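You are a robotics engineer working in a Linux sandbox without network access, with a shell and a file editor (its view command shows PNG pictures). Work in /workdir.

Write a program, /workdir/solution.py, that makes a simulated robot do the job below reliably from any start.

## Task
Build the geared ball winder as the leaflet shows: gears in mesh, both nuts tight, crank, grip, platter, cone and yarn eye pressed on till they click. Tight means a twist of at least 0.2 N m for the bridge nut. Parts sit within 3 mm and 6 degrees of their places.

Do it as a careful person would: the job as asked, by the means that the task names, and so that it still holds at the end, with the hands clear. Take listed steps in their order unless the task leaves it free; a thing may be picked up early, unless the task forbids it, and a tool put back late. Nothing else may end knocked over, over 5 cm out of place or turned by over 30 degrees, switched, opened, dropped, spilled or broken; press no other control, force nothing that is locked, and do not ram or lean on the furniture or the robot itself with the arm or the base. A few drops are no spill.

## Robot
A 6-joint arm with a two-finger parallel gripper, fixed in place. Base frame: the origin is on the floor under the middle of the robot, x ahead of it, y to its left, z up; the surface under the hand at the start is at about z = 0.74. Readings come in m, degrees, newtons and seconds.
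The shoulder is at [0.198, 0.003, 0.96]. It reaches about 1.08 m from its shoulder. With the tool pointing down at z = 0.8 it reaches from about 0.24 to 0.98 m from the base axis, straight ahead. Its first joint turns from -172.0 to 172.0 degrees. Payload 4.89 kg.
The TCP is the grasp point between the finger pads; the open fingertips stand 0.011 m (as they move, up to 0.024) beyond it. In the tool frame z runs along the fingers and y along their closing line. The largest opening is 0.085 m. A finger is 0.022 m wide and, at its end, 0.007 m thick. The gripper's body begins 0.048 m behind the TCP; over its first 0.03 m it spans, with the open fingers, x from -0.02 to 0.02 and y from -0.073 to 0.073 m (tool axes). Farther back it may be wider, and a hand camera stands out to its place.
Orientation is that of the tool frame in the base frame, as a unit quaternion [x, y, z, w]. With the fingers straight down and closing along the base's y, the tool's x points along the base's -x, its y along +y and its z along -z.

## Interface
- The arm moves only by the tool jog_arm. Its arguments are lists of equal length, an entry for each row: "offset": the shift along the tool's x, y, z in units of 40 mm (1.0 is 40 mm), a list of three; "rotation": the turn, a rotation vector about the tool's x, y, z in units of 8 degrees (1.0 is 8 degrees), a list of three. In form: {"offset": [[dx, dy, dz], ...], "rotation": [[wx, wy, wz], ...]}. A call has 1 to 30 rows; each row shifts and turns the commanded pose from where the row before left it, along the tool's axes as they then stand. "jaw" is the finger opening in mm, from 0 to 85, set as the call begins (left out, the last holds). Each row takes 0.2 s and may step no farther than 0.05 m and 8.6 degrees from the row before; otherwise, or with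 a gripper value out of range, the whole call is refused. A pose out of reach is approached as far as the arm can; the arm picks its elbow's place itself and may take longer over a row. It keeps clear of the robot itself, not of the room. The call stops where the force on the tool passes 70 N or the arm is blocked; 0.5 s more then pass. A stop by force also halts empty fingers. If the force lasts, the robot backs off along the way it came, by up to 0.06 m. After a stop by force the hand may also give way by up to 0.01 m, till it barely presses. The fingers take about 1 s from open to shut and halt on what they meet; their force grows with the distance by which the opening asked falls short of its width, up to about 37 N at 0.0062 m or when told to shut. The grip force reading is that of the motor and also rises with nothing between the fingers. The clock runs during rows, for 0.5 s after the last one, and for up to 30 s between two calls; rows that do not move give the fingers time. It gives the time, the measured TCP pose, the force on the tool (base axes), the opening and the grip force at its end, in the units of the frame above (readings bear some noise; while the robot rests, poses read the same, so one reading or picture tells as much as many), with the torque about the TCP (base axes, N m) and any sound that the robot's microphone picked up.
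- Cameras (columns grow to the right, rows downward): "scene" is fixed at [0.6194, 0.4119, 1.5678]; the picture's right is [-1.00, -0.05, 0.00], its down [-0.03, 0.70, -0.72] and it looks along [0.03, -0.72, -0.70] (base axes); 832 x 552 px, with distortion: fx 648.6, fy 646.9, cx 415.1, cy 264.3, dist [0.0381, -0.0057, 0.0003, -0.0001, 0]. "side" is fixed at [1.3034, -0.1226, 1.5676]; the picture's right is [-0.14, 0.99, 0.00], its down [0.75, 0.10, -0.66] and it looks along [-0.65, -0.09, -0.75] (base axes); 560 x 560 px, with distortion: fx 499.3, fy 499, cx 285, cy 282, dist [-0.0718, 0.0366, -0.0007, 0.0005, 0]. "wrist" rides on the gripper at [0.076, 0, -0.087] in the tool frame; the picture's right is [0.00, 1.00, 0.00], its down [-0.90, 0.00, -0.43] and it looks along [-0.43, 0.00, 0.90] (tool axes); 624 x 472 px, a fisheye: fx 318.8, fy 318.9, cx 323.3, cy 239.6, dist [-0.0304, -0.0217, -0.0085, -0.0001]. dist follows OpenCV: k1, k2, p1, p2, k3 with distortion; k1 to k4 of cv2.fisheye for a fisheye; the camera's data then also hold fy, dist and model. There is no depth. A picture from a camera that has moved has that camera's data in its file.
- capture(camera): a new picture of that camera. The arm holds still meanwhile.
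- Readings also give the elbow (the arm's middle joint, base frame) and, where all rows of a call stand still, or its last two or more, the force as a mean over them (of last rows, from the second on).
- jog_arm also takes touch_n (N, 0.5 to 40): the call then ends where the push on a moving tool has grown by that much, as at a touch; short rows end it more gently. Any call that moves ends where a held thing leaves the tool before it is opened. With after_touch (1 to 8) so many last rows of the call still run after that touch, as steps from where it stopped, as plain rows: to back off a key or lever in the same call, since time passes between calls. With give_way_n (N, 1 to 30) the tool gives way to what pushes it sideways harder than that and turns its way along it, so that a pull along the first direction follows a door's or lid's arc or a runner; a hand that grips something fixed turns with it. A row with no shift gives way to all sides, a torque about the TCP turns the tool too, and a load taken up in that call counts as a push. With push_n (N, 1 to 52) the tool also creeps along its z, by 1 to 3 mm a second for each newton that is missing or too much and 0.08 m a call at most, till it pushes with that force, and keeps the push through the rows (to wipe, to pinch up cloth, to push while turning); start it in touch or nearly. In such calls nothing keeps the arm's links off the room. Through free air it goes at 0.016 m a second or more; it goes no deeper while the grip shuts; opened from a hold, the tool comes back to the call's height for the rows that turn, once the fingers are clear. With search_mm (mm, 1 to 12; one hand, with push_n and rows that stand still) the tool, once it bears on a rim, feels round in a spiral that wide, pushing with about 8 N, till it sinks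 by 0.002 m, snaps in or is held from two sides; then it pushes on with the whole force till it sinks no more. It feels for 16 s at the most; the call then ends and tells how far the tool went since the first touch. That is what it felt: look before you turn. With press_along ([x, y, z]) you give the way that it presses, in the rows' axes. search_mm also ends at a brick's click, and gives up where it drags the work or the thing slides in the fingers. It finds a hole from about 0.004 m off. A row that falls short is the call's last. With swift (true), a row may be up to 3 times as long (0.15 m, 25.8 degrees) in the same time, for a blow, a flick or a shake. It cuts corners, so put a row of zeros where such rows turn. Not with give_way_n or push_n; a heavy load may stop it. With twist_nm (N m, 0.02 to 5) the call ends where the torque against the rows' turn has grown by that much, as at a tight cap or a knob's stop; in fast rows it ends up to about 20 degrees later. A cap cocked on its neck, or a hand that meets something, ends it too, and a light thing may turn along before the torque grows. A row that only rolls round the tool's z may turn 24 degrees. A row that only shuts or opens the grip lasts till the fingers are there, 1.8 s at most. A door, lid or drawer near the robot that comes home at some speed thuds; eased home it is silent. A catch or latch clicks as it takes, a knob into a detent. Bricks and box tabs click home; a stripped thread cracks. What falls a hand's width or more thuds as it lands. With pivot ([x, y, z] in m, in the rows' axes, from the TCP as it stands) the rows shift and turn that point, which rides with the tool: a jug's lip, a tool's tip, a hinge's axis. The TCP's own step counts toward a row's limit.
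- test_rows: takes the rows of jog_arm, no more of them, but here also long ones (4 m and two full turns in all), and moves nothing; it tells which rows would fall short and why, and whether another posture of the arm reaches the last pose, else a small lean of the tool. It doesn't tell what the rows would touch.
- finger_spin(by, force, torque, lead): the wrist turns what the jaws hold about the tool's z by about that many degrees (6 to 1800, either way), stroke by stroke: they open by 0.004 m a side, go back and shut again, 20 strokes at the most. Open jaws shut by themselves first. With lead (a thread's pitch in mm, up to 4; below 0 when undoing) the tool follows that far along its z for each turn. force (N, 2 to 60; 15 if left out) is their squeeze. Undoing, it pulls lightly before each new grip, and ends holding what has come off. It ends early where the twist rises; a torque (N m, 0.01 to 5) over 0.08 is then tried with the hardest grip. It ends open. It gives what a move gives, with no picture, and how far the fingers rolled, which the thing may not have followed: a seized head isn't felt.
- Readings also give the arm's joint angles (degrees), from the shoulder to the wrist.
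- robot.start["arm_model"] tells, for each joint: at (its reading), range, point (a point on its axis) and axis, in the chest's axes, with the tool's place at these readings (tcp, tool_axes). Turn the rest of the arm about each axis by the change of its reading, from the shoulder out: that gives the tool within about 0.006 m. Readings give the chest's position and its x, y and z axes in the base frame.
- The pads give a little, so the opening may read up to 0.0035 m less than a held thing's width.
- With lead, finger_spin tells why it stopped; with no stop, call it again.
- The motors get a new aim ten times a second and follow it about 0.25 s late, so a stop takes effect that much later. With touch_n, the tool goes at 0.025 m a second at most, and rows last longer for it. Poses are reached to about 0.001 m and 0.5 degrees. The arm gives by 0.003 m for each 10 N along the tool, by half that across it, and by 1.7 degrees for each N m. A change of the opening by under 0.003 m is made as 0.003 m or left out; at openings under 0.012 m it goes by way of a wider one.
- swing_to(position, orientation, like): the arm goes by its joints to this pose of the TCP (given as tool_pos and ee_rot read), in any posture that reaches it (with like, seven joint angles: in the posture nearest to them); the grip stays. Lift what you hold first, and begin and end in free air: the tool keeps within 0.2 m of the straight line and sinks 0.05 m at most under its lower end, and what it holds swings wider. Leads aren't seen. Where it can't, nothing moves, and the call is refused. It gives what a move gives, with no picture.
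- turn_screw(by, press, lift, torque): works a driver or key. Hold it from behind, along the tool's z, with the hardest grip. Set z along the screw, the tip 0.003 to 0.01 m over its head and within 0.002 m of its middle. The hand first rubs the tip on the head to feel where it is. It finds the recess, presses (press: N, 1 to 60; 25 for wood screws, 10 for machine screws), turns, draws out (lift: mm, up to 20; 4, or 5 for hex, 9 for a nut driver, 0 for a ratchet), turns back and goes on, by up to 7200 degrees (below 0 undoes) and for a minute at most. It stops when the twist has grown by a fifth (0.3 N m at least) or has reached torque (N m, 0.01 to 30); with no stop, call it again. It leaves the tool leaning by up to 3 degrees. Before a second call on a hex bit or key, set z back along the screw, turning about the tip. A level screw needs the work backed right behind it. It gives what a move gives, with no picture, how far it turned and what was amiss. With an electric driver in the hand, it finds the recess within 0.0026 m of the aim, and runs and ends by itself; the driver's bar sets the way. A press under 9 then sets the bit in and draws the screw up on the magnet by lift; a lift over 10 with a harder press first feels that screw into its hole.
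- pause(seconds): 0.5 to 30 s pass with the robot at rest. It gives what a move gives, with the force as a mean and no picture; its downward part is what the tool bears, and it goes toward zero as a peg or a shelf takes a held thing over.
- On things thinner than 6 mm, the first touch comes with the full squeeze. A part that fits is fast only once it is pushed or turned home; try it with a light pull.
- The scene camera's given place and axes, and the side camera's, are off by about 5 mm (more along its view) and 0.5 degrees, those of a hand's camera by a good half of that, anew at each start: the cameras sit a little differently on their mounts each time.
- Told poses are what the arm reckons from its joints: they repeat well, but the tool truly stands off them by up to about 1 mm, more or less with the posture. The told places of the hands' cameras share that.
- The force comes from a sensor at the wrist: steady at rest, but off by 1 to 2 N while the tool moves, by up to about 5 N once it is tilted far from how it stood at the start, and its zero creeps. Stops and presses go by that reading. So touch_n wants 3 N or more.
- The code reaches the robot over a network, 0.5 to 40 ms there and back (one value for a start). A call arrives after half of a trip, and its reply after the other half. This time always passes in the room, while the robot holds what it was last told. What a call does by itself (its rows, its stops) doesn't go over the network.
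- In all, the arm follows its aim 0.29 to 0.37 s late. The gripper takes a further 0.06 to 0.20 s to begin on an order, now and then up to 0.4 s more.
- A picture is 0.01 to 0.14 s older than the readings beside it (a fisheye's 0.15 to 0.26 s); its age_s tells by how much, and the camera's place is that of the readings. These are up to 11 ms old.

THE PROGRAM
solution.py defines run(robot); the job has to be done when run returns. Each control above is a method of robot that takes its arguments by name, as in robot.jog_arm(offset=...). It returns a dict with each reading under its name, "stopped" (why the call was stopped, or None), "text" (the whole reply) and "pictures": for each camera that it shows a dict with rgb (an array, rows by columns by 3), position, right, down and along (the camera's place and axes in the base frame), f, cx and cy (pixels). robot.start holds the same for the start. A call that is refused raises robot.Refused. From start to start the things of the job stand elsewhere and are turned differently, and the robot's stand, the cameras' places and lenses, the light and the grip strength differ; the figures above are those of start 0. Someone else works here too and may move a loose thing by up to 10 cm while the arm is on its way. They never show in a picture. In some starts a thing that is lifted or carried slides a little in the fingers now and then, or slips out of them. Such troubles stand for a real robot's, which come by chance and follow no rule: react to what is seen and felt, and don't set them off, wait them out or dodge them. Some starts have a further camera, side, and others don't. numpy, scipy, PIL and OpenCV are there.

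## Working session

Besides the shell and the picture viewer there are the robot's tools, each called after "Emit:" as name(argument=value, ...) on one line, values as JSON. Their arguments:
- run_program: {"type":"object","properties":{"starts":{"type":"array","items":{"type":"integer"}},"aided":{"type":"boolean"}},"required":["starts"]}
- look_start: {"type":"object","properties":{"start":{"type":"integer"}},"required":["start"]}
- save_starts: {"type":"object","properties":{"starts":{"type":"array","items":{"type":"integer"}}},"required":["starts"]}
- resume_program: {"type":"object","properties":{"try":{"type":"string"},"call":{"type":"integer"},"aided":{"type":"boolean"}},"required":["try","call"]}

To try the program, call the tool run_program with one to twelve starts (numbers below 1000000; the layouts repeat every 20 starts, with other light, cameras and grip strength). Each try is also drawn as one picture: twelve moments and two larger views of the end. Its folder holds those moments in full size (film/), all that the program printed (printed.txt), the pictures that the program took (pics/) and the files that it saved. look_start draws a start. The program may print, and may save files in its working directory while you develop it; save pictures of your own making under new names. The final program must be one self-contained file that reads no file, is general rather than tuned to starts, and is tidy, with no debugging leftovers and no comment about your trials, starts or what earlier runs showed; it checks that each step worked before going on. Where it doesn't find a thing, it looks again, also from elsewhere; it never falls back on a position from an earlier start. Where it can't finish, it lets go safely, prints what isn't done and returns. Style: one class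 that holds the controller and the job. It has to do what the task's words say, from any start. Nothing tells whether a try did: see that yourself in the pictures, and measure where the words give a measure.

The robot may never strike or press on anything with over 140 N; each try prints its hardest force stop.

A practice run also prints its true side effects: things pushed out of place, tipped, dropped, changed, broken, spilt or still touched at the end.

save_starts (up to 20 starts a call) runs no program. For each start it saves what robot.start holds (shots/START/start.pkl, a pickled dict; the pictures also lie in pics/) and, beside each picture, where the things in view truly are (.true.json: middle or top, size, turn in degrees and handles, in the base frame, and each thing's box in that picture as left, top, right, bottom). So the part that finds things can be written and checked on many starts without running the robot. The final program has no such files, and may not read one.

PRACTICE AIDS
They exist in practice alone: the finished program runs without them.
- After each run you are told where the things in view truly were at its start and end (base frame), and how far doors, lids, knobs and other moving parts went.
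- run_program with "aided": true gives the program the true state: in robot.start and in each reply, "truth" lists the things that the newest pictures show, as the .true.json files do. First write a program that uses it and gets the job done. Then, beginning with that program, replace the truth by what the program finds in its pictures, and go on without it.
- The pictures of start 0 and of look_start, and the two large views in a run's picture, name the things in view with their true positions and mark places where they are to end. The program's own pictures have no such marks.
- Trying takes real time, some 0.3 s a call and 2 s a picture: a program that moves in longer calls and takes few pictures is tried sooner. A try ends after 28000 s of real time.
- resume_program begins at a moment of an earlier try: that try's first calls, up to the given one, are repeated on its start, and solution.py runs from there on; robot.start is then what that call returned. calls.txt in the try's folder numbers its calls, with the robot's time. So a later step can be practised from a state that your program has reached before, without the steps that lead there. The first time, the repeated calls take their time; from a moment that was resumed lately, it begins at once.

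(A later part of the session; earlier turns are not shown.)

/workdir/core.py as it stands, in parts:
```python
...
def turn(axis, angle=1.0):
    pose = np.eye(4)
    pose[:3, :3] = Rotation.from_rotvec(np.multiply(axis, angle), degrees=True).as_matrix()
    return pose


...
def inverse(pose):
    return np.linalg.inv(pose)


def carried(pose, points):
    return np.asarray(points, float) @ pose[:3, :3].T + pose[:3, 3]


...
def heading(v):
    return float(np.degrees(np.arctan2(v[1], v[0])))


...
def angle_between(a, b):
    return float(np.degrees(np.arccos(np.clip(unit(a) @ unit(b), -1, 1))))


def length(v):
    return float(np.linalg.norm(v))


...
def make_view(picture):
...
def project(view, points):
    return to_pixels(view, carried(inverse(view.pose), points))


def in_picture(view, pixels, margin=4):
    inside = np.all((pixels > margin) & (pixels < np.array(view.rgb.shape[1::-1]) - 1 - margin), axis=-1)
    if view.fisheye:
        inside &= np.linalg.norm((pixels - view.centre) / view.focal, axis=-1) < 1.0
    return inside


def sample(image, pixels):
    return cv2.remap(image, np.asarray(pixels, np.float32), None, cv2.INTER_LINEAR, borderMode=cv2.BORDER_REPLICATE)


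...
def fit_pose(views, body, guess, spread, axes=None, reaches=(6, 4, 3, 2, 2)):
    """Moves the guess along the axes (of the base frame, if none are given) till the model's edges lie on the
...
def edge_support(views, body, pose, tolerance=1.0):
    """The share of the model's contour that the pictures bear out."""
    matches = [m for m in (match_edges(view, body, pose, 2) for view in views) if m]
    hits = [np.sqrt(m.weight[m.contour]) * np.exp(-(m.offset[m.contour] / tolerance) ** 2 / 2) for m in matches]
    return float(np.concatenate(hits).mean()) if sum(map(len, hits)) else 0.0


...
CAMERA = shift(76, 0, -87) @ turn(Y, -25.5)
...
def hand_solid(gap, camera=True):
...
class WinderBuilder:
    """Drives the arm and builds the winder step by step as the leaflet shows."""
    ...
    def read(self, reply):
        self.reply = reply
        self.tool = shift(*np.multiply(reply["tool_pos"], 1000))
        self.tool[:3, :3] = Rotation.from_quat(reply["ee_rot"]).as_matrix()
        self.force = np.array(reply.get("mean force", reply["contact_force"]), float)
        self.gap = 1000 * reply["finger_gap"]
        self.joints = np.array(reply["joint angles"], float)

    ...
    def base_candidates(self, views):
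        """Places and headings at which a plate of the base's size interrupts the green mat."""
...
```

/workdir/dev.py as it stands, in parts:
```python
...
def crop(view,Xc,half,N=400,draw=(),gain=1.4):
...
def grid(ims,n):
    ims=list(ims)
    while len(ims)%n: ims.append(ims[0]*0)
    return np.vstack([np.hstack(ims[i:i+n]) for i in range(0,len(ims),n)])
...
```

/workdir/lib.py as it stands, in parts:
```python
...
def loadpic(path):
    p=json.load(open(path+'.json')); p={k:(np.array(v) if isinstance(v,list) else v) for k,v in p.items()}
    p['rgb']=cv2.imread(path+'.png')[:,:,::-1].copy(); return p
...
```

Emit:
run_program(starts=[0,25,47,8,29,10,51,14,36,17,58,19], aided=true)

```text
start 0: the program ran to its end; ended at 48 s after 23 calls; force stops 0; side effects: none; picture: runs/009_start0/film.png
truly, at the start (base frame, m): large gear middle [0.892, -0.159, 0.766], turned -42.0 degrees; middle gear middle [0.781, -0.138, 0.754], turned -135.0 degrees; small gear middle [0.841, -0.012, 0.766], turned -158.0 degrees; gear bridge middle [0.958, -0.074, 0.76], turned -135.0 degrees; bridge spacer middle [0.718, -0.12, 0.755], turned 67.0 degrees; bridge spacer middle [0.622, -0.213, 0.755], turned 172.0 degrees; guide pillar middle [0.442, -0.647, 0.792], turned -135.0 degrees; bridge nut middle [0.535, -0.23, 0.756], turned 94.0 degrees; bridge nut middle [0.809, -0.212, 0.756], turned 43.0 degrees; winder crank middle [0.397, -0.616, 0.761], turned 25.0 degrees; crank grip middle [0.45, -0.523, 0.76], turned 41.0 degrees; cone platter middle [0.537, -0.596, 0.758], turned 121.0 degrees; winding cone middle [0.242, -0.705, 0.759], turned 40.0 degrees; yarn eye middle [0.409, -0.403, 0.756], turned -113.0 degrees; cream napkin middle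 [0.414, -0.826, 0.762], its own corners [[0.521, -0.834, 0.741], [0.408, -0.893, 0.741], [0.343, -0.919, 0.741], [0.431, -0.766, 0.785]], 24% lying open
truly, at the end (base frame, m): large gear middle [0.892, -0.159, 0.766], turned -42.0 degrees; middle gear middle [0.781, -0.138, 0.754], turned -135.0 degrees; small gear middle [0.841, -0.012, 0.766], turned -158.0 degrees; gear bridge middle [0.958, -0.074, 0.76], turned -135.0 degrees; bridge spacer middle [0.718, -0.12, 0.755], turned 67.0 degrees; bridge spacer middle [0.622, -0.213, 0.755], turned 172.0 degrees; guide pillar middle [0.442, -0.647, 0.792], turned -135.0 degrees; bridge nut middle [0.535, -0.23, 0.756], turned 94.0 degrees; bridge nut middle [0.809, -0.212, 0.756], turned 43.0 degrees; winder crank middle [0.397, -0.616, 0.761], turned 25.0 degrees; crank grip middle [0.45, -0.523, 0.76], turned 41.0 degrees; cone platter middle [0.537, -0.596, 0.758], turned 121.0 degrees; winding cone middle [0.242, -0.705, 0.759], turned 40.0 degrees; yarn eye middle [0.409, -0.403, 0.756], turned -113.0 degrees; ball winder base middle [0.679, -0.318, 0.777], turned -135.0 degrees; ball winder kit board middle [0.647, -0.286, 0.753], turned -135.0 degrees
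support([v],b.base_body,b.base),2) for v in cv))
  File "solution.py", line 625, in calibrate
    height = self.feel_base()
  File "solution.py", line 614, in feel_base
    raise Setback("the base's top was not felt where it is seen")
<run_path>.Setback: the base's top was not felt where it is seen

start 25: the program ran to its end; ended at 78 s after 53 calls; force stops 0; side effects: none; picture: runs/009_start25/film.png
truly, at the start (base frame, m): large gear middle [0.81, -0.131, 0.766], turned -135.0 degrees; middle gear middle [0.693, -0.047, 0.754], turned 145.0 degrees; small gear middle [0.644, 0.042, 0.766], turned 37.0 degrees; gear bridge middle [0.887, -0.004, 0.76], turned -135.0 degrees; bridge spacer middle [0.722, -0.114, 0.755], turned 152.0 degrees; bridge spacer middle [0.638, -0.075, 0.755], turned 53.0 degrees; guide pillar middle [0.371, -0.576, 0.792], turned -135.0 degrees; bridge nut middle [0.622, -0.029, 0.756], turned 164.0 degrees; bridge nut middle [0.489, -0.204, 0.756], turned 158.0 degrees; winder crank middle [0.323, -0.501, 0.761], turned -79.0 degrees; crank grip middle [0.535, -0.524, 0.754], turned 4.0 degrees; cone platter middle [0.346, -0.305, 0.758], turned -50.0 degrees; winding cone middle [0.47, -0.46, 0.769], turned -46.0 degrees; yarn eye middle [0.249, -0.445, 0.756], turned -71.0 degrees; ball winder base middle [0.608, -0.247, 0.777], turned -135.0 degrees; ball winder kit board middle [0.576, -0.216, 0.753], turned -135.0 degrees
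truly, at the end (base frame, m): large gear middle [0.81, -0.131, 0.766], turned -135.0 degrees; middle gear middle [0.693, -0.047, 0.754], turned 145.0 degrees; small gear middle [0.644, 0.042, 0.766], turned 37.0 degrees; gear bridge middle [0.887, -0.004, 0.76], turned -135.0 degrees; bridge spacer middle [0.722, -0.114, 0.755], turned 152.0 degrees; bridge spacer middle [0.638, -0.075, 0.755], turned 53.0 degrees; guide pillar middle [0.371, -0.576, 0.792], turned -135.0 degrees; bridge nut middle [0.622, -0.029, 0.756], turned 164.0 degrees; bridge nut middle [0.489, -0.204, 0.756], turned 158.0 degrees; winder crank middle [0.323, -0.501, 0.761], turned -79.0 degrees; crank grip middle [0.535, -0.524, 0.754], turned 4.0 degrees; cone platter middle [0.346, -0.305, 0.758], turned -50.0 degrees; winding cone middle [0.47, -0.46, 0.769], turned -46.0 degrees; yarn eye middle [0.249, -0.445, 0.756], turned -71.0 degrees; cream napkin middle [0.343, -0.756, 0.762], its own corners [[0.45, -0.764, 0.741], [0.337, -0.822, 0.741], [0.272, -0.848, 0.741], [0.36, -0.696, 0.785]], 24% lying open
cal [ 607.67 -246.98  768.59] -135.01 [-1.07 -1.19  0.98 -0.01  0.32  0.02] 0.88
10 52

start 47: the program ran to its end; ended at 76 s after 53 calls; force stops 0; side effects: none; picture: runs/009_start47/film.png
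truly, at the start (base frame, m): large gear middle [0.739, -0.201, 0.766], turned -135.0 degrees; middle gear middle [0.658, -0.143, 0.754], turned 149.0 degrees; small gear middle [0.631, -0.04, 0.766], turned -158.0 degrees; gear bridge middle [0.817, -0.074, 0.76], turned -135.0 degrees; bridge spacer middle [0.373, -0.246, 0.755], turned -125.0 degrees; bridge spacer middle [0.481, -0.191, 0.755], turned -135.0 degrees; guide pillar middle [0.301, -0.647, 0.792], turned -135.0 degrees; bridge nut middle [0.441, -0.212, 0.756], turned 71.0 degrees; bridge nut middle [0.521, -0.114, 0.756], turned 49.0 degrees; winder crank middle [0.344, -0.472, 0.761], turned -120.0 degrees; crank grip middle [0.251, -0.354, 0.76], turned 130.0 degrees; cone platter middle [0.39, -0.6, 0.758], turned 70.0 degrees; winding cone middle [0.291, -0.536, 0.77], turned 135.0 degrees; yarn eye middle [0.25, -0.628, 0.756], turned 106.0 degrees
truly, at the end (base frame, m): large gear middle [0.739, -0.201, 0.766], turned -135.0 degrees; middle gear middle [0.658, -0.143, 0.754], turned 149.0 degrees; small gear middle [0.631, -0.04, 0.766], turned -158.0 degrees; gear bridge middle [0.817, -0.074, 0.76], turned -135.0 degrees; bridge spacer middle [0.373, -0.246, 0.755], turned -125.0 degrees; bridge spacer middle [0.481, -0.191, 0.755], turned -135.0 degrees; guide pillar middle [0.301, -0.647, 0.792], turned -135.0 degrees; bridge nut middle [0.441, -0.212, 0.756], turned 71.0 degrees; bridge nut middle [0.521, -0.114, 0.756], turned 49.0 degrees; winder crank middle [0.344, -0.472, 0.761], turned -120.0 degrees; crank grip middle [0.251, -0.354, 0.76], turned 130.0 degrees; cone platter middle [0.39, -0.6, 0.758], turned 70.0 degrees; winding cone middle [0.291, -0.536, 0.77], turned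 135.0 degrees; yarn eye middle [0.25, -0.628, 0.756], turned 106.0 degrees; cream napkin middle [0.273, -0.826, 0.762], its own corners [[0.38, -0.834, 0.741], [0.266, -0.893, 0.741], [0.202, -0.919, 0.741], [0.29, -0.766, 0.785]], 24% lying open
cal [ 538.41 -316.96  768.68] -135.09 [ 1.69 -2.33 -2.34 -0.23 -0.11  0.01] 0.91
10 53

start 8: the program ran to its end; ended at 71 s after 47 calls; force stops 0; side effects: none; picture: runs/009_start8/film.png
truly, at the start (base frame, m): large gear middle [0.916, -0.237, 0.766], turned -135.0 degrees; middle gear middle [0.811, -0.147, 0.754], turned -173.0 degrees; small gear middle [0.853, -0.02, 0.766], turned 110.0 degrees; gear bridge middle [0.994, -0.109, 0.76], turned -135.0 degrees; bridge spacer middle [0.641, -0.258, 0.755], turned 132.0 degrees; bridge spacer middle [0.618, -0.233, 0.755], turned -118.0 degrees; guide pillar middle [0.478, -0.682, 0.792], turned -135.0 degrees; bridge nut middle [0.605, -0.314, 0.756], turned -130.0 degrees; bridge nut middle [0.549, -0.321, 0.756], turned 118.0 degrees; winder crank middle [0.518, -0.472, 0.761], turned 94.0 degrees; crank grip middle [0.409, -0.419, 0.76], turned 149.0 degrees; cone platter middle [0.535, -0.602, 0.758], turned -59.0 degrees; winding cone middle [0.408, -0.737, 0.759], turned -59.0 degrees; yarn eye middle [0.354, -0.549, 0.756], turned 66.0 degrees; ball winder kit board middle [0.682, -0.321, 0.753], turned -135.0 degrees
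truly, at the end (base frame, m): large gear middle [0.916, -0.237, 0.766], turned -135.0 degrees; middle gear middle [0.811, -0.147, 0.754], turned -173.0 degrees; small gear middle [0.853, -0.02, 0.766], turned 110.0 degrees; gear bridge middle [0.994, -0.109, 0.76], turned -135.0 degrees; bridge spacer middle [0.641, -0.258, 0.755], turned 132.0 degrees; bridge spacer middle [0.618, -0.233, 0.755], turned -118.0 degrees; guide pillar middle [0.478, -0.682, 0.792], turned -135.0 degrees; bridge nut middle [0.605, -0.314, 0.756], turned -130.0 degrees; bridge nut middle [0.549, -0.321, 0.756], turned 118.0 degrees; winder crank middle [0.518, -0.472, 0.761], turned 94.0 degrees; crank grip middle [0.409, -0.419, 0.76], turned 149.0 degrees; cone platter middle [0.535, -0.602, 0.758], turned -59.0 degrees; winding cone middle [0.408, -0.737, 0.759], turned -59.0 degrees; yarn eye middle [0.354, -0.549, 0.756], turned 66.0 degrees; cream napkin middle [0.449, -0.862, 0.761], its own corners [[0.557, -0.87, 0.741], [0.443, -0.928, 0.741], [0.379, -0.954, 0.741], [0.468, -0.81, 0.771]], 25% lying open
cal [ 715.3  -353.36  768.66] -135.02 [ 2.38  0.1  -3.18 -0.41  0.01  0.17] 0.89
9 45

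start 29: the program ran to its end; ended at 75 s after 53 calls; force stops 0; side effects: none; picture: runs/009_start29/film.png
truly, at the start (base frame, m): large gear middle [0.808, -0.24, 0.766], turned 132.0 degrees; middle gear middle [0.711, -0.209, 0.754], turned -135.0 degrees; small gear middle [0.816, -0.055, 0.766], turned 58.0 degrees; gear bridge middle [0.887, -0.145, 0.76], turned -135.0 degrees; bridge spacer middle [0.66, -0.489, 0.755], turned 124.0 degrees; bridge spacer middle [0.629, -0.206, 0.755], turned -20.0 degrees; guide pillar middle [0.371, -0.718, 0.792], turned -135.0 degrees; bridge nut middle [0.573, -0.231, 0.756], turned 75.0 degrees; bridge nut middle [0.425, -0.347, 0.756], turned -157.0 degrees; winder crank middle [0.311, -0.444, 0.761], turned 167.0 degrees; crank grip middle [0.282, -0.531, 0.76], turned 105.0 degrees; cone platter middle [0.442, -0.644, 0.758], turned 111.0 degrees; winding cone middle [0.236, -0.733, 0.761], turned -97.0 degrees; yarn eye middle [0.38, -0.537, 0.756], turned 10.0 degrees; ball winder kit board middle [0.576, -0.357, 0.753], turned -135.0 degrees; ball winder base middle [0.608, -0.389, 0.777], turned -135.0 degrees
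truly, at the end (base frame, m): large gear middle [0.808, -0.24, 0.766], turned 131.0 degrees; middle gear middle [0.711, -0.209, 0.754], turned -135.0 degrees; small gear middle [0.816, -0.055, 0.766], turned 58.0 degrees; gear bridge middle [0.887, -0.145, 0.76], turned -135.0 degrees; bridge spacer middle [0.66, -0.489, 0.755], turned 124.0 degrees; bridge spacer middle [0.629, -0.206, 0.755], turned -20.0 degrees; guide pillar middle [0.371, -0.718, 0.792], turned -135.0 degrees; bridge nut middle [0.573, -0.231, 0.756], turned 75.0 degrees; bridge nut middle [0.425, -0.347, 0.756], turned -157.0 degrees; winder crank middle [0.311, -0.444, 0.761], turned 167.0 degrees; crank grip middle [0.287, -0.53, 0.76], turned 33.0 degrees; cone platter middle [0.442, -0.644, 0.758], turned 111.0 degrees; winding cone middle [0.236, -0.733, 0.761], turned -97.0 degrees; yarn eye middle [0.38, -0.537, 0.756], turned 10.0 degrees; cream napkin middle [0.343, -0.897, 0.762], its own corners [[0.45, -0.905, 0.741], [0.337, -0.964, 0.741], [0.272, -0.99, 0.741], [0.36, -0.837, 0.785]], 24% lying open
cal [ 608.64 -389.02  768.89] -135.21 [ 0.22  2.05 -1.03 -0.27  0.12  0.31] 0.87
10 48

start 10: the program ran to its end; ended at 75 s after 53 calls; force stops 0; side effects: none; picture: runs/009_start10/film.png
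truly, at the start (base frame, m): large gear middle [0.774, -0.237, 0.766], turned -135.0 degrees; middle gear middle [0.675, -0.173, 0.754], turned -135.0 degrees; small gear middle [0.702, -0.037, 0.766], turned -57.0 degrees; gear bridge middle [0.852, -0.109, 0.76], turned -135.0 degrees; bridge spacer middle [0.43, -0.297, 0.755], turned 74.0 degrees; bridge spacer middle [0.484, -0.273, 0.755], turned -80.0 degrees; guide pillar middle [0.336, -0.682, 0.792], turned -135.0 degrees; bridge nut middle [0.448, -0.24, 0.756], turned -17.0 degrees; bridge nut middle [0.542, -0.234, 0.756], turned 89.0 degrees; winder crank middle [0.243, -0.663, 0.759], turned -179.0 degrees; crank grip middle [0.332, -0.548, 0.76], turned -73.0 degrees; cone platter middle [0.429, -0.644, 0.758], turned 86.0 degrees; winding cone middle [0.388, -0.809, 0.759], turned 114.0 degrees; yarn eye middle [0.24, -0.548, 0.756], turned 148.0 degrees; ball winder kit board middle [0.541, -0.322, 0.753], turned -135.0 degrees; ball winder base middle [0.573, -0.353, 0.777], turned -135.0 degrees
truly, at the end (base frame, m): large gear middle [0.774, -0.237, 0.766], turned -135.0 degrees; middle gear middle [0.675, -0.173, 0.754], turned -135.0 degrees; small gear middle [0.702, -0.037, 0.766], turned -57.0 degrees; gear bridge middle [0.852, -0.109, 0.76], turned -135.0 degrees; bridge spacer middle [0.43, -0.297, 0.755], turned 74.0 degrees; bridge spacer middle [0.484, -0.273, 0.755], turned -80.0 degrees; guide pillar middle [0.336, -0.682, 0.792], turned -135.0 degrees; bridge nut middle [0.448, -0.24, 0.756], turned -17.0 degrees; bridge nut middle [0.542, -0.234, 0.756], turned 89.0 degrees; winder crank middle [0.243, -0.663, 0.759], turned -179.0 degrees; crank grip middle [0.332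, -0.548, 0.76], turned -73.0 degrees; cone platter middle [0.429, -0.644, 0.758], turned 86.0 degrees; winding cone middle [0.388, -0.809, 0.759], turned 114.0 degrees; yarn eye middle [0.24, -0.548, 0.756], turned 148.0 degrees; cream napkin middle [0.308, -0.862, 0.761], its own corners [[0.416, -0.873, 0.741], [0.302, -0.928, 0.741], [0.237, -0.954, 0.741], [0.325, -0.802, 0.785]], 24% lying open
cal [ 574.01 -352.37  768.26] -135.04 [ 1.99 -0.55 -1.64 -0.04  0.1   0.42] 0.82
10 57

start 51: the program ran to its end; ended at 79 s after 53 calls; force stops 0; side effects: none; picture: runs/009_start51/film.png
truly, at the start (base frame, m): large gear middle [0.739, -0.272, 0.766], turned -135.0 degrees; middle gear middle [0.64, -0.208, 0.754], turned -135.0 degrees; small gear middle [0.69, -0.154, 0.766], turned -108.0 degrees; gear bridge middle [0.817, -0.145, 0.76], turned -135.0 degrees; bridge spacer middle [0.436, -0.294, 0.755], turned 58.0 degrees; bridge spacer middle [0.569, -0.181, 0.755], turned -64.0 degrees; guide pillar middle [0.301, -0.718, 0.792], turned -135.0 degrees; bridge nut middle [0.393, -0.344, 0.756], turned -1.0 degrees; bridge nut middle [0.352, -0.39, 0.756], turned -7.0 degrees; winder crank middle [0.161, -0.62, 0.761], turned 24.0 degrees; crank grip middle [0.256, -0.635, 0.76], turned -161.0 degrees; cone platter middle [0.203, -0.507, 0.758], turned 46.0 degrees; winding cone middle [0.367, -0.556, 0.769], turned -19.0 degrees; yarn eye middle [0.321, -0.77, 0.756], turned 120.0 degrees; ball winder kit board middle [0.506, -0.357, 0.753], turned -135.0 degrees; ball winder base middle [0.538, -0.389, 0.777], turned -135.0 degrees
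truly, at the end (base frame, m): large gear middle [0.739, -0.272, 0.766], turned -135.0 degrees; middle gear middle [0.64, -0.208, 0.754], turned -135.0 degrees; small gear middle [0.69, -0.154, 0.766], turned -108.0 degrees; gear bridge middle [0.817, -0.145, 0.76], turned -135.0 degrees; bridge spacer middle [0.436, -0.294, 0.755], turned 58.0 degrees; bridge spacer middle [0.569, -0.182, 0.755], turned -64.0 degrees; guide pillar middle [0.301, -0.718, 0.792], turned -135.0 degrees; bridge nut middle [0.393, -0.344, 0.756], turned -1.0 degrees; bridge nut middle [0.352, -0.39, 0.756], turned -7.0 degrees; winder crank middle [0.161, -0.62, 0.761], turned 24.0 degrees; crank grip middle [0.256, -0.635, 0.76], turned -161.0 degrees; cone platter middle [0.203, -0.507, 0.758], turned 46.0 degrees; winding cone middle [0.367, -0.556, 0.769], turned -19.0 degrees; yarn eye middle [0.321, -0.77, 0.756], turned 120.0 degrees; cream napkin middle [0.273, -0.897, 0.762], its own corners [[0.38, -0.905, 0.741], [0.266, -0.963, 0.741], [0.202, -0.99, 0.741], [0.29, -0.837, 0.785]], 24% lying open
cal [ 538.31 -389.32  768.78] -134.89 [ 1.07  1.06  2.06 -0.35  0.32 -0.12] 0.83
10 58

start 14: the program ran to its end; ended at 75 s after 50 calls; force stops 0; side effects: none; picture: runs/009_start14/film.png
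truly, at the start (base frame, m): large gear middle [0.896, -0.183, 0.766], turned 43.0 degrees; middle gear middle [0.766, -0.102, 0.754], turned -16.0 degrees; small gear middle [0.832, -0.002, 0.766], turned 77.0 degrees; gear bridge middle [0.958, -0.074, 0.76], turned -135.0 degrees; bridge spacer middle [0.734, -0.16, 0.755], turned 95.0 degrees; bridge spacer middle [0.655, -0.147, 0.755], turned 1.0 degrees; guide pillar middle [0.442, -0.647, 0.792], turned -135.0 degrees; bridge nut middle [0.591, -0.225, 0.756], turned 151.0 degrees; bridge nut middle [0.758, -0.384, 0.756], turned 119.0 degrees; winder crank middle [0.347, -0.397, 0.761], turned 161.0 degrees; crank grip middle [0.431, -0.458, 0.76], turned -122.0 degrees; cone platter middle [0.354, -0.585, 0.758], turned -24.0 degrees; winding cone middle [0.477, -0.705, 0.767], turned -175.0 degrees; yarn eye middle [0.468, -0.407, 0.756], turned 179.0 degrees; ball winder kit board middle [0.647, -0.286, 0.753], turned -135.0 degrees; ball winder base middle [0.679, -0.318, 0.777], turned -135.0 degrees
truly, at the end (base frame, m): large gear middle [0.896, -0.183, 0.766], turned 43.0 degrees; middle gear middle [0.766, -0.102, 0.754], turned -16.0 degrees; small gear middle [0.832, -0.002, 0.766], turned 77.0 degrees; gear bridge middle [0.958, -0.074, 0.76], turned -135.0 degrees; bridge spacer middle [0.734, -0.16, 0.755], turned 95.0 degrees; bridge spacer middle [0.655, -0.147, 0.755], turned 1.0 degrees; guide pillar middle [0.442, -0.647, 0.792], turned -135.0 degrees; bridge nut middle [0.591, -0.225, 0.756], turned 151.0 degrees; bridge nut middle [0.758, -0.384, 0.756], turned 119.0 degrees; winder crank middle [0.347, -0.397, 0.761], turned 161.0 degrees; crank grip middle [0.431, -0.458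, 0.76], turned -122.0 degrees; cone platter middle [0.354, -0.585, 0.758], turned -24.0 degrees; winding cone middle [0.477, -0.705, 0.767], turned -175.0 degrees; yarn eye middle [0.468, -0.407, 0.756], turned 179.0 degrees; cream napkin middle [0.414, -0.826, 0.762], its own corners [[0.521, -0.834, 0.741], [0.408, -0.893, 0.741], [0.343, -0.919, 0.741], [0.431, -0.766, 0.785]], 24% lying open
cal [ 678.98 -318.83  768.89] -135.19 [ 0.77 -1.67 -0.64 -0.08 -0.26  0.26] 0.82
9 57

start 36: the program ran to its end; ended at 74 s after 53 calls; force stops 0; side effects: none; picture: runs/009_start36/film.png
truly, at the start (base frame, m): large gear middle [0.845, -0.166, 0.766], turned -135.0 degrees; middle gear middle [0.746, -0.102, 0.754], turned -135.0 degrees; small gear middle [0.806, -0.069, 0.766], turned 137.0 degrees; gear bridge middle [0.923, -0.039, 0.76], turned -135.0 degrees; bridge spacer middle [0.791, -0.283, 0.755], turned 129.0 degrees; bridge spacer middle [0.426, -0.261, 0.755], turned 114.0 degrees; guide pillar middle [0.407, -0.611, 0.792], turned -135.0 degrees; bridge nut middle [0.603, -0.116, 0.756], turned -57.0 degrees; bridge nut middle [0.655, -0.09, 0.756], turned -101.0 degrees; winder crank middle [0.328, -0.402, 0.761], turned -132.0 degrees; crank grip middle [0.274, -0.489, 0.76], turned -97.0 degrees; cone platter middle [0.391, -0.487, 0.758], turned 125.0 degrees; winding cone middle [0.34, -0.603, 0.767], turned 113.0 degrees; yarn eye middle [0.403, -0.366, 0.756], turned -160.0 degrees; ball winder kit board middle [0.612, -0.251, 0.753], turned -135.0 degrees; ball winder base middle [0.644, -0.283, 0.777], turned -135.0 degrees
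truly, at the end (base frame, m): large gear middle [0.845, -0.166, 0.766], turned -135.0 degrees; middle gear middle [0.746, -0.102, 0.754], turned -135.0 degrees; small gear middle [0.806, -0.069, 0.766], turned 137.0 degrees; gear bridge middle [0.923, -0.039, 0.76], turned -135.0 degrees; bridge spacer middle [0.791, -0.283, 0.755], turned 129.0 degrees; bridge spacer middle [0.426, -0.261, 0.755], turned 114.0 degrees; guide pillar middle [0.407, -0.611, 0.792], turned -135.0 degrees; bridge nut middle [0.603, -0.116, 0.756], turned -57.0 degrees; bridge nut middle [0.655, -0.09, 0.756], turned -101.0 degrees; winder crank middle [0.328, -0.402, 0.761], turned -132.0 degrees; crank grip middle [0.274, -0.489, 0.76], turned -97.0 degrees; cone platter middle [0.391, -0.487, 0.758], turned 125.0 degrees; winding cone middle [0.34, -0.603, 0.767], turned 113.0 degrees; yarn eye middle [0.403, -0.366, 0.756], turned -160.0 degrees; cream napkin middle [0.379, -0.791, 0.762], its own corners [[0.486, -0.799, 0.741], [0.372, -0.857, 0.741], [0.308, -0.883, 0.741], [0.396, -0.731, 0.785]], 24% lying open
cal [ 642.44 -284.03  768.29] -134.71 [ 0.23 -2.92  3.97 -0.5   0.29 -0.03] 0.85
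10 56

start 17: the program ran to its end; ended at 72 s after 53 calls; force stops 0; side effects: none; picture: runs/009_start17/film.png
truly, at the start (base frame, m): large gear middle [0.801, -0.182, 0.766], turned 33.0 degrees; middle gear middle [0.711, -0.138, 0.754], turned -135.0 degrees; small gear middle [0.757, -0.058, 0.766], turned 172.0 degrees; gear bridge middle [0.887, -0.074, 0.76], turned -135.0 degrees; bridge spacer middle [0.518, -0.271, 0.755], turned 134.0 degrees; bridge spacer middle [0.646, -0.431, 0.755], turned -114.0 degrees; guide pillar middle [0.371, -0.647, 0.792], turned -135.0 degrees; bridge nut middle [0.651, -0.114, 0.756], turned -174.0 degrees; bridge nut middle [0.439, -0.304, 0.756], turned -135.0 degrees; winder crank middle [0.403, -0.546, 0.761], turned 165.0 degrees; crank grip middle [0.328, -0.433, 0.76], turned 167.0 degrees; cone platter middle [0.499, -0.512, 0.758], turned -135.0 degrees; winding cone middle [0.447, -0.682, 0.765], turned 23.0 degrees; yarn eye middle [0.282, -0.455, 0.756], turned -154.0 degrees
truly, at the end (base frame, m): large gear middle [0.801, -0.182, 0.766], turned 33.0 degrees; middle gear middle [0.711, -0.138, 0.754], turned -135.0 degrees; small gear middle [0.757, -0.058, 0.766], turned 172.0 degrees; gear bridge middle [0.887, -0.074, 0.76], turned -135.0 degrees; bridge spacer middle [0.518, -0.271, 0.755], turned 134.0 degrees; bridge spacer middle [0.646, -0.431, 0.755], turned -114.0 degrees; guide pillar middle [0.371, -0.647, 0.792], turned -135.0 degrees; bridge nut middle [0.651, -0.114, 0.756], turned -174.0 degrees; bridge nut middle [0.439, -0.304, 0.756], turned -135.0 degrees; winder crank middle [0.403, -0.546, 0.761], turned 165.0 degrees; crank grip middle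 [0.328, -0.433, 0.76], turned 167.0 degrees; cone platter middle [0.499, -0.512, 0.758], turned -135.0 degrees; winding cone middle [0.447, -0.682, 0.765], turned 23.0 degrees; yarn eye middle [0.282, -0.455, 0.756], turned -154.0 degrees; cream napkin middle [0.343, -0.826, 0.762], its own corners [[0.451, -0.834, 0.741], [0.337, -0.893, 0.741], [0.273, -0.919, 0.741], [0.361, -0.766, 0.785]], 24% lying open
cal [ 607.43 -317.81  768.7 ] -135.01 [ 1.13  1.11  4.03 -0.31  0.13 -0.45] 0.85
10 57

start 58: the program ran to its end; ended at 75 s after 53 calls; force stops 0; side effects: none; picture: runs/009_start58/film.png
truly, at the start (base frame, m): large gear middle [0.739, -0.272, 0.766], turned -135.0 degrees; middle gear middle [0.63, -0.201, 0.754], turned -147.0 degrees; small gear middle [0.757, -0.051, 0.766], turned -118.0 degrees; gear bridge middle [0.817, -0.145, 0.76], turned -135.0 degrees; bridge spacer middle [0.542, -0.174, 0.755], turned -28.0 degrees; bridge spacer middle [0.535, -0.219, 0.755], turned 78.0 degrees; guide pillar middle [0.301, -0.718, 0.792], turned -135.0 degrees; bridge nut middle [0.687, -0.392, 0.756], turned 36.0 degrees; bridge nut middle [0.424, -0.263, 0.756], turned -68.0 degrees; winder crank middle [0.279, -0.493, 0.761], turned 49.0 degrees; crank grip middle [0.183, -0.564, 0.76], turned -105.0 degrees; cone platter middle [0.37, -0.607, 0.758], turned -16.0 degrees; winding cone middle [0.236, -0.584, 0.769], turned -80.0 degrees; yarn eye middle [0.238, -0.733, 0.748], turned 39.0 degrees
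truly, at the end (base frame, m): large gear middle [0.739, -0.272, 0.766], turned -135.0 degrees; middle gear middle [0.63, -0.201, 0.754], turned -147.0 degrees; small gear middle [0.757, -0.051, 0.766], turned -118.0 degrees; gear bridge middle [0.817, -0.145, 0.76], turned -135.0 degrees; bridge spacer middle [0.542, -0.174, 0.755], turned -28.0 degrees; bridge spacer middle [0.535, -0.219, 0.755], turned 78.0 degrees; guide pillar middle [0.301, -0.718, 0.792], turned -135.0 degrees; bridge nut middle [0.687, -0.392, 0.756], turned 36.0 degrees; bridge nut middle [0.424, -0.263, 0.756], turned -68.0 degrees; winder crank middle [0.279, -0.493, 0.761], turned 49.0 degrees; crank grip middle [0.183, -0.564, 0.76], turned -105.0 degrees; cone platter middle [0.37, -0.607, 0.758], turned -16.0 degrees; winding cone middle [0.236, -0.584, 0.769], turned -80.0 degrees; yarn eye middle [0.238, -0.733, 0.748], turned 39.0 degrees; cream napkin middle [0.273, -0.897, 0.762], its own corners [[0.38, -0.905, 0.741], [0.266, -0.963, 0.741], [0.202, -0.99, 0.741], [0.29, -0.837, 0.785]], 24% lying open
cal [ 536.2  -389.53  768.47] -134.74 [-1.37  0.2  -4.26 -0.03  0.52  0.01] 0.87
10 57

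start 19: the program ran to its end; ended at 74 s after 53 calls; force stops 0; side effects: none; picture: runs/009_start19/film.png
truly, at the start (base frame, m): large gear middle [0.704, -0.166, 0.766], turned -135.0 degrees; middle gear middle [0.546, -0.031, 0.754], turned -17.0 degrees; small gear middle [0.695, 0.041, 0.766], turned 37.0 degrees; gear bridge middle [0.781, -0.039, 0.76], turned -135.0 degrees; bridge spacer middle [0.492, -0.071, 0.755], turned -171.0 degrees; bridge spacer middle [0.601, -0.155, 0.755], turned 7.0 degrees; guide pillar middle [0.265, -0.612, 0.792], turned -135.0 degrees; bridge nut middle [0.46, -0.155, 0.756], turned -49.0 degrees; bridge nut middle [0.625, -0.319, 0.756], turned 53.0 degrees; winder crank middle [0.24, -0.357, 0.761], turned 54.0 degrees; crank grip middle [0.19, -0.611, 0.755], turned 175.0 degrees; cone platter middle [0.329, -0.542, 0.758], turned 70.0 degrees; winding cone middle [0.148, -0.411, 0.77], turned 173.0 degrees; yarn eye middle [0.179, -0.502, 0.756], turned 68.0 degrees; ball winder kit board middle [0.47, -0.251, 0.753], turned -135.0 degrees; ball winder base middle [0.502, -0.283, 0.777], turned -135.0 degrees
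truly, at the end (base frame, m): large gear middle [0.704, -0.166, 0.766], turned -135.0 degrees; middle gear middle [0.546, -0.031, 0.754], turned -17.0 degrees; small gear middle [0.695, 0.041, 0.766], turned 37.0 degrees; gear bridge middle [0.781, -0.039, 0.76], turned -135.0 degrees; bridge spacer middle [0.492, -0.071, 0.755], turned -171.0 degrees; bridge spacer middle [0.601, -0.155, 0.755], turned 7.0 degrees; guide pillar middle [0.265, -0.612, 0.792], turned -135.0 degrees; bridge nut middle [0.46, -0.155, 0.756], turned -49.0 degrees; bridge nut middle [0.625, -0.319, 0.756], turned 53.0 degrees; winder crank middle [0.24, -0.358, 0.761], turned 54.0 degrees; crank grip middle [0.19, -0.611, 0.755], turned 175.0 degrees; cone platter middle [0.329, -0.542, 0.758], turned 70.0 degrees; winding cone middle [0.148, -0.411, 0.77], turned 173.0 degrees; yarn eye middle [0.179, -0.502, 0.756], turned 68.0 degrees; cream napkin middle [0.237, -0.791, 0.762], its own corners [[0.344, -0.799, 0.741], [0.231, -0.857, 0.741], [0.167, -0.884, 0.741], [0.254, -0.731, 0.785]], 24% lying open; cloth beam middle [0.446, -0.61, 0.537], turned -135.0 degrees
cal [ 502.92 -281.53  768.39] -134.84 [-1.58  3.4   1.83 -0.2   0.26 -0.21] 0.88
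10 59
```

```bash
cd /workdir && cat > d1.py <<'E'
exec(open('dev.py').read())
import lib,glob
st=pickle.load(open('shots/0/start.pkl','rb'))
class R: start=st
b=WinderBuilder(R)
f=sorted(glob.glob('runs/009_start0/pics/*_wrist.png')); print(f)
v=make_view(lib.loadpic(f[1][:-4]))
tool=v.pose@inverse(CAMERA); v.covers=[(hand_solid(85,False),tool)]
sc,c=b.base_candidates([v]); print(sc,c[:3,3],heading(c[:3,0]))
for a in 0,180:
    p=fit_pose([v],b.base_body,c@turn(Z,a),(6,6,5,0,0,3),reaches=(12,8,6,4,3,2))
    print(p[:3,3],heading(p[:3,0]),edge_support([v],b.base_body,p))
E
python3 d1.py; cat runs/009_start0/calls.txt | tail -8; cat runs/009_start0/printed.txt
```

```text
['runs/009_start0/pics/000_wrist.png', 'runs/009_start0/pics/004_wrist.png', 'runs/009_start0/pics/008_wrist.png', 'runs/009_start0/pics/012_wrist.png', 'runs/009_start0/pics/016_wrist.png', 'runs/009_start0/pics/019_wrist.png', 'runs/009_start0/pics/023_wrist.png']
0.75549936 [ 680. -320.  768.] 42.0
[ 680.36 -317.85  777.06] 45.00730872152877 0.5721079966198015
[ 680.36 -317.73  777.06] -135.01877526447774 0.9159333518928412
16 35.0 s jog_arm
17 35.8 s jog_arm
18 35.9 s capture
19 38.7 s jog_arm
20 40.7 s jog_arm
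21 44.1 s jog_arm
22 45.0 s jog_arm
23 47.8 s jog_arm
support([v],b.base_body,b.base),2) for v in cv))
  File "solution.py", line 625, in calibrate
    height = self.feel_base()
  File "solution.py", line 614, in feel_base
    raise Setback("the base's top was not felt where it is seen")
<run_path>.Setback: the base's top was not felt where it is seen
```

View /workdir/runs/009_start0/film.png

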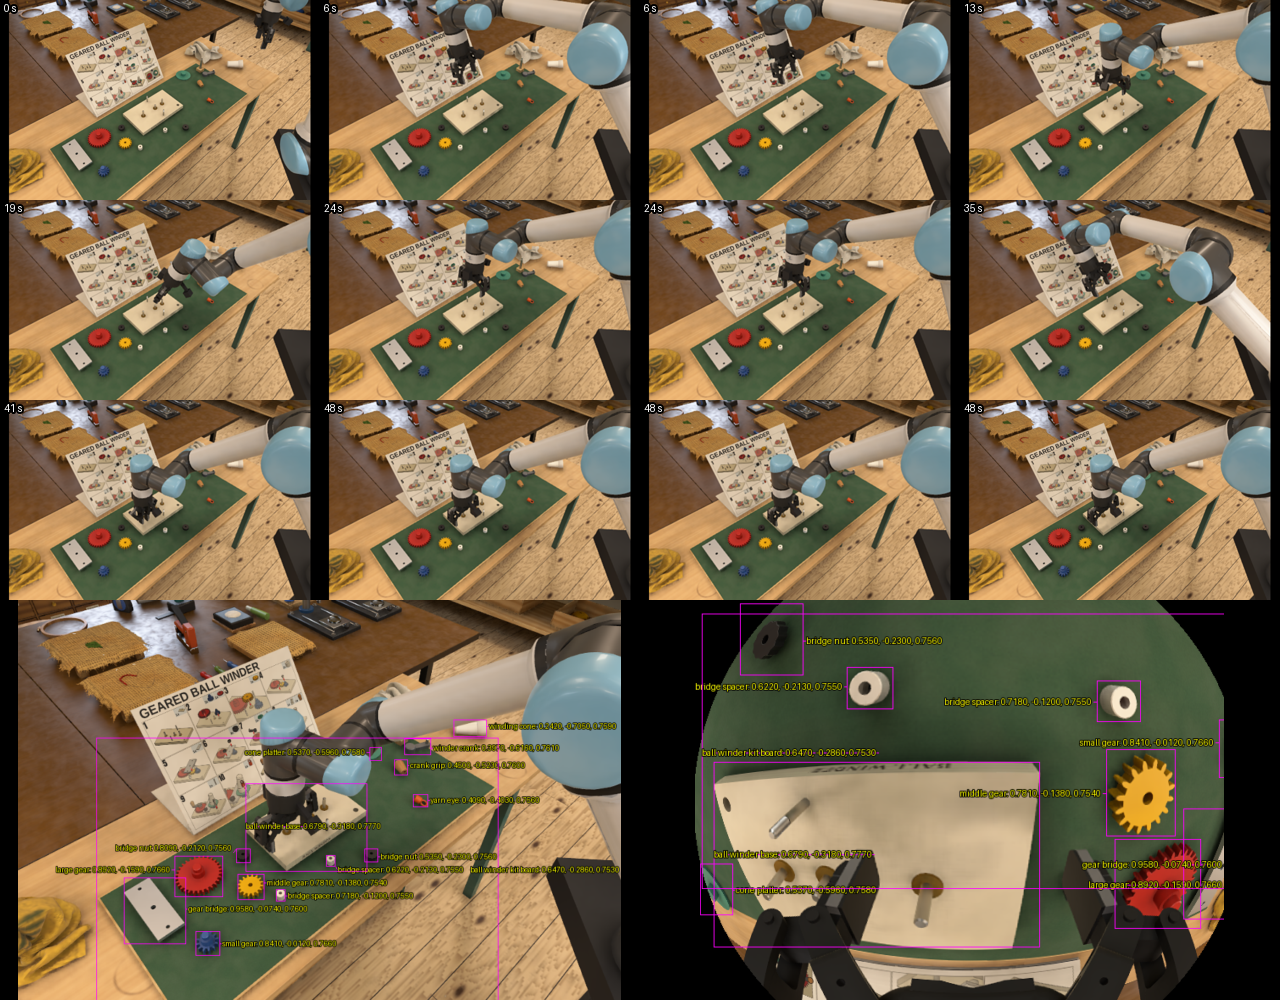

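```bash
cd /workdir && cat >> dev.py <<'E'
def unpack(d):
    return Record(rgb=d['rgb'].astype(np.float32),pose=d['pose'],told=d['told'],focal=d['focal'],centre=d['centre'],dist=d['dist'],fisheye=d['fisheye'],covers=[(hand_solid(85,False),d['tool'])])
NAMES={'gear bridge':'bridge','bridge spacer':'spacer','bridge nut':'nut','guide pillar':'pillar','winder crank':'crank','crank grip':'grip','cone platter':'platter','winding cone':'cone','yarn eye':'eye'}
import glob
def dataset():
    out={}
    for f in sorted(glob.glob('/workdir/runs/00[89]_start*/survey.pkl')):
        n=int(f.split('start')[1].split('/')[0]); d=pickle.load(open(f,'rb'))
        tr=d.get('truth') or json.load(open(f'/workdir/shots/{n%20}/pics/000_scene.true.json'))['things']
        out[n]=Record(base=d['base'],cal=[unpack(v) for v in d['cal']],survey=[unpack(v) for v in d['survey']],
            truth=[Record(name=NAMES.get(t['name'],t['name']),centre=np.array(t['centre'])*1000,yaw=t.get('yaw'),tilt=t.get('tilt')) for t in tr if 'centre' in t])
    return out
def best_view(views,X):
    return min(views,key=lambda v:angle_between(X-v.pose[:3,3],carried(v.pose,(0,-30,250))-v.pose[:3,3]))
E
cat > d2.py <<'E'
exec(open('dev.py').read())
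D=dataset(); print(list(D))
rows=[]
for name in ['grip','cone','eye','crank','nut','pillar','bridge','spacer']:
    for n,d in D.items():
        t=[t for t in d.truth if t.name==name][0]
        rows.append(crop(best_view(d.survey,t.centre),t.centre,{'cone':70,'bridge':90,'crank':55,'pillar':55}.get(name,36),130,gain=1.0))
cv2.imwrite('v/a.png',grid(rows,12))
E
python3 d2.py
```

```text
[3, 10, 14, 17, 19, 25, 29, 36, 47, 51, 58, 8]
```

View /workdir/v/a.png

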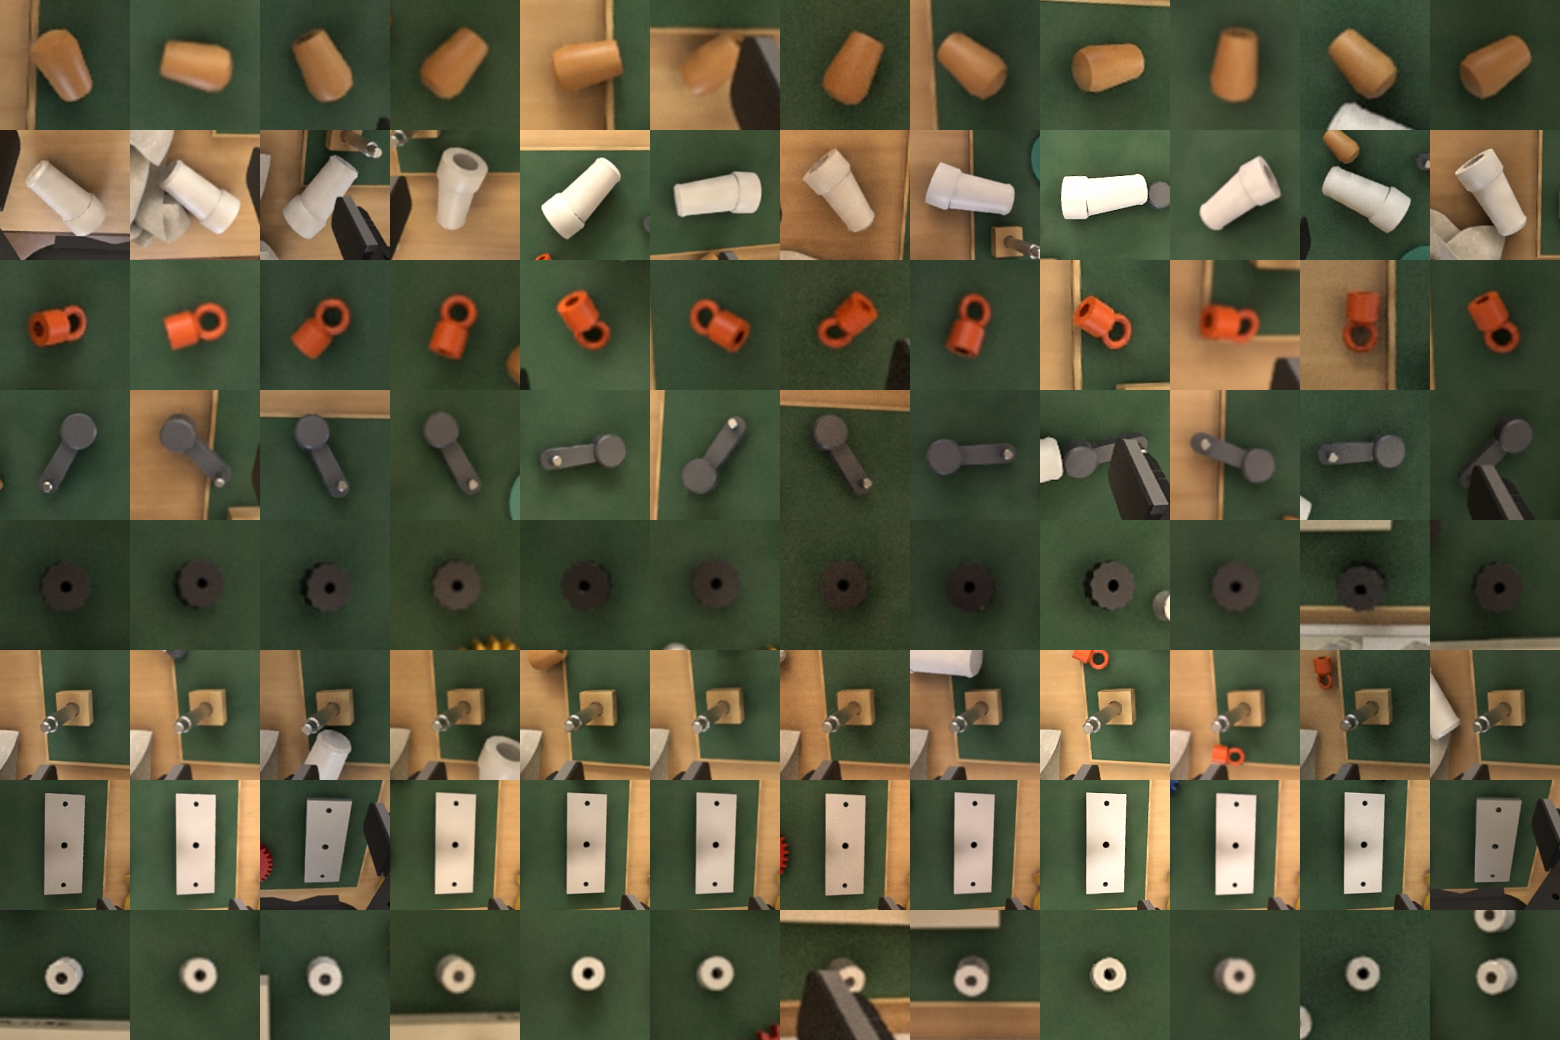

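```bash
cd /workdir && cat > d3.py <<'E'
exec(open('dev.py').read())
D=dataset()
def feat(v):
    l=np.log(cv2.GaussianBlur(v.rgb,(0,0),1.0)+6)
    g=(l[...,1]-np.maximum(l[...,0],l[...,2])>0.15)&(v.rgb[...,1]>20)
    m=np.median(l[g],axis=0); l=l-m
    return np.dstack([l[...,0]-l[...,1],l[...,2]-l[...,1],l.mean(2)]),m,g.mean()
R={}
off={'large gear':(30,0,-6),'middle gear':(13,0,6),'small gear':(0,0,16),'bridge':(20,20,4),'spacer':(6,0,8),'nut':(8,0,8),'platter':(26,0,-5),'crank':(0,0,-2),'cone':(0,0,10),'grip':(0,0,8),'eye':(0,0,4),'pillar':(0,0,0)}
for n,d in D.items():
    for v in d.survey+d.cal[:1]:
        f,m,share=feat(v)
        R.setdefault('MATREF',[]).append([m[0]-m[1],m[2]-m[1],m.mean()])
        pts=[(t.name,t.centre+off[t.name]) for t in d.truth if t.name in off]
        pts+=[(k,carried(d.base,p)) for k,p in [('table',(470,-60,-28)),('table',(300,170,-28)),('table',(-300,160,-28)),('base',(-90,40,0)),('base',(80,40,0)),('mat',(-420,-200,-20)),('mat',(420,-200,-20)),('mat',(0,100,-20)),('napkin',(540,150,5))]]
        for k,X_ in pts:
            px=project(v,X_[None])
            if in_picture(v,px,30)[0] and px[0,1]<290 and length(X_-v.pose[:3,3])<340:
                R.setdefault(k,[]).append(sample(f,px[None])[0,0])
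for k,a in R.items():
    a=np.array(a); print(f'{k:12s}',len(a),np.percentile(a,50,axis=0),np.percentile(a,7,axis=0),np.percentile(a,93,axis=0))
E
python3 d3.py
```

```text
MATREF       130 [-0.22 -0.35  4.16] [-0.26 -0.42  4.06] [-0.18 -0.3   4.36]
large gear   22 [1.37 0.15 0.13] [ 1.14  0.05 -0.15] [1.58 0.19 0.35]
middle gear  41 [ 0.56 -1.26  0.43] [ 0.53 -1.85  0.18] [ 0.57 -0.76  0.69]
spacer       74 [0.31 0.22 1.06] [0.29 0.2  0.85] [0.33 0.24 1.15]
mat          60 [ 0.02 -0.    0.08] [-0.04 -0.06 -0.27] [0.06 0.02 0.19]
small gear   32 [0.05 0.71 0.48] [-0.05  0.64  0.22] [0.11 0.77 0.58]
bridge       10 [0.18 0.12 0.22] [-0.03 -0.02 -0.21] [0.25 0.2  0.61]
base         93 [0.35 0.14 1.  ] [0.33 0.12 0.87] [0.37 0.15 1.08]
nut          77 [ 0.35  0.24 -0.21] [ 0.32  0.21 -0.41] [0.38 0.26 0.07]
crank        34 [0.3  0.28 0.29] [0.29 0.27 0.21] [0.32 0.3  0.36]
eye          34 [ 1.09 -0.34  0.22] [ 0.97 -0.54 -0.2 ] [ 1.18 -0.07  0.44]
pillar       36 [0.31 0.03 0.12] [ 0.19 -0.08  0.06] [0.46 0.15 0.21]
platter      31 [-0.21  0.13  0.31] [-0.26  0.12  0.23] [-0.06  0.15  0.49]
table        48 [ 0.5  -0.08  0.71] [ 0.48 -0.1   0.61] [ 0.53 -0.04  0.8 ]
grip         34 [ 0.6  -0.19  0.58] [ 0.58 -0.23  0.51] [ 0.64 -0.11  0.68]
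cone         24 [0.31 0.23 1.14] [0.26 0.22 1.07] [0.33 0.26 1.23]
```

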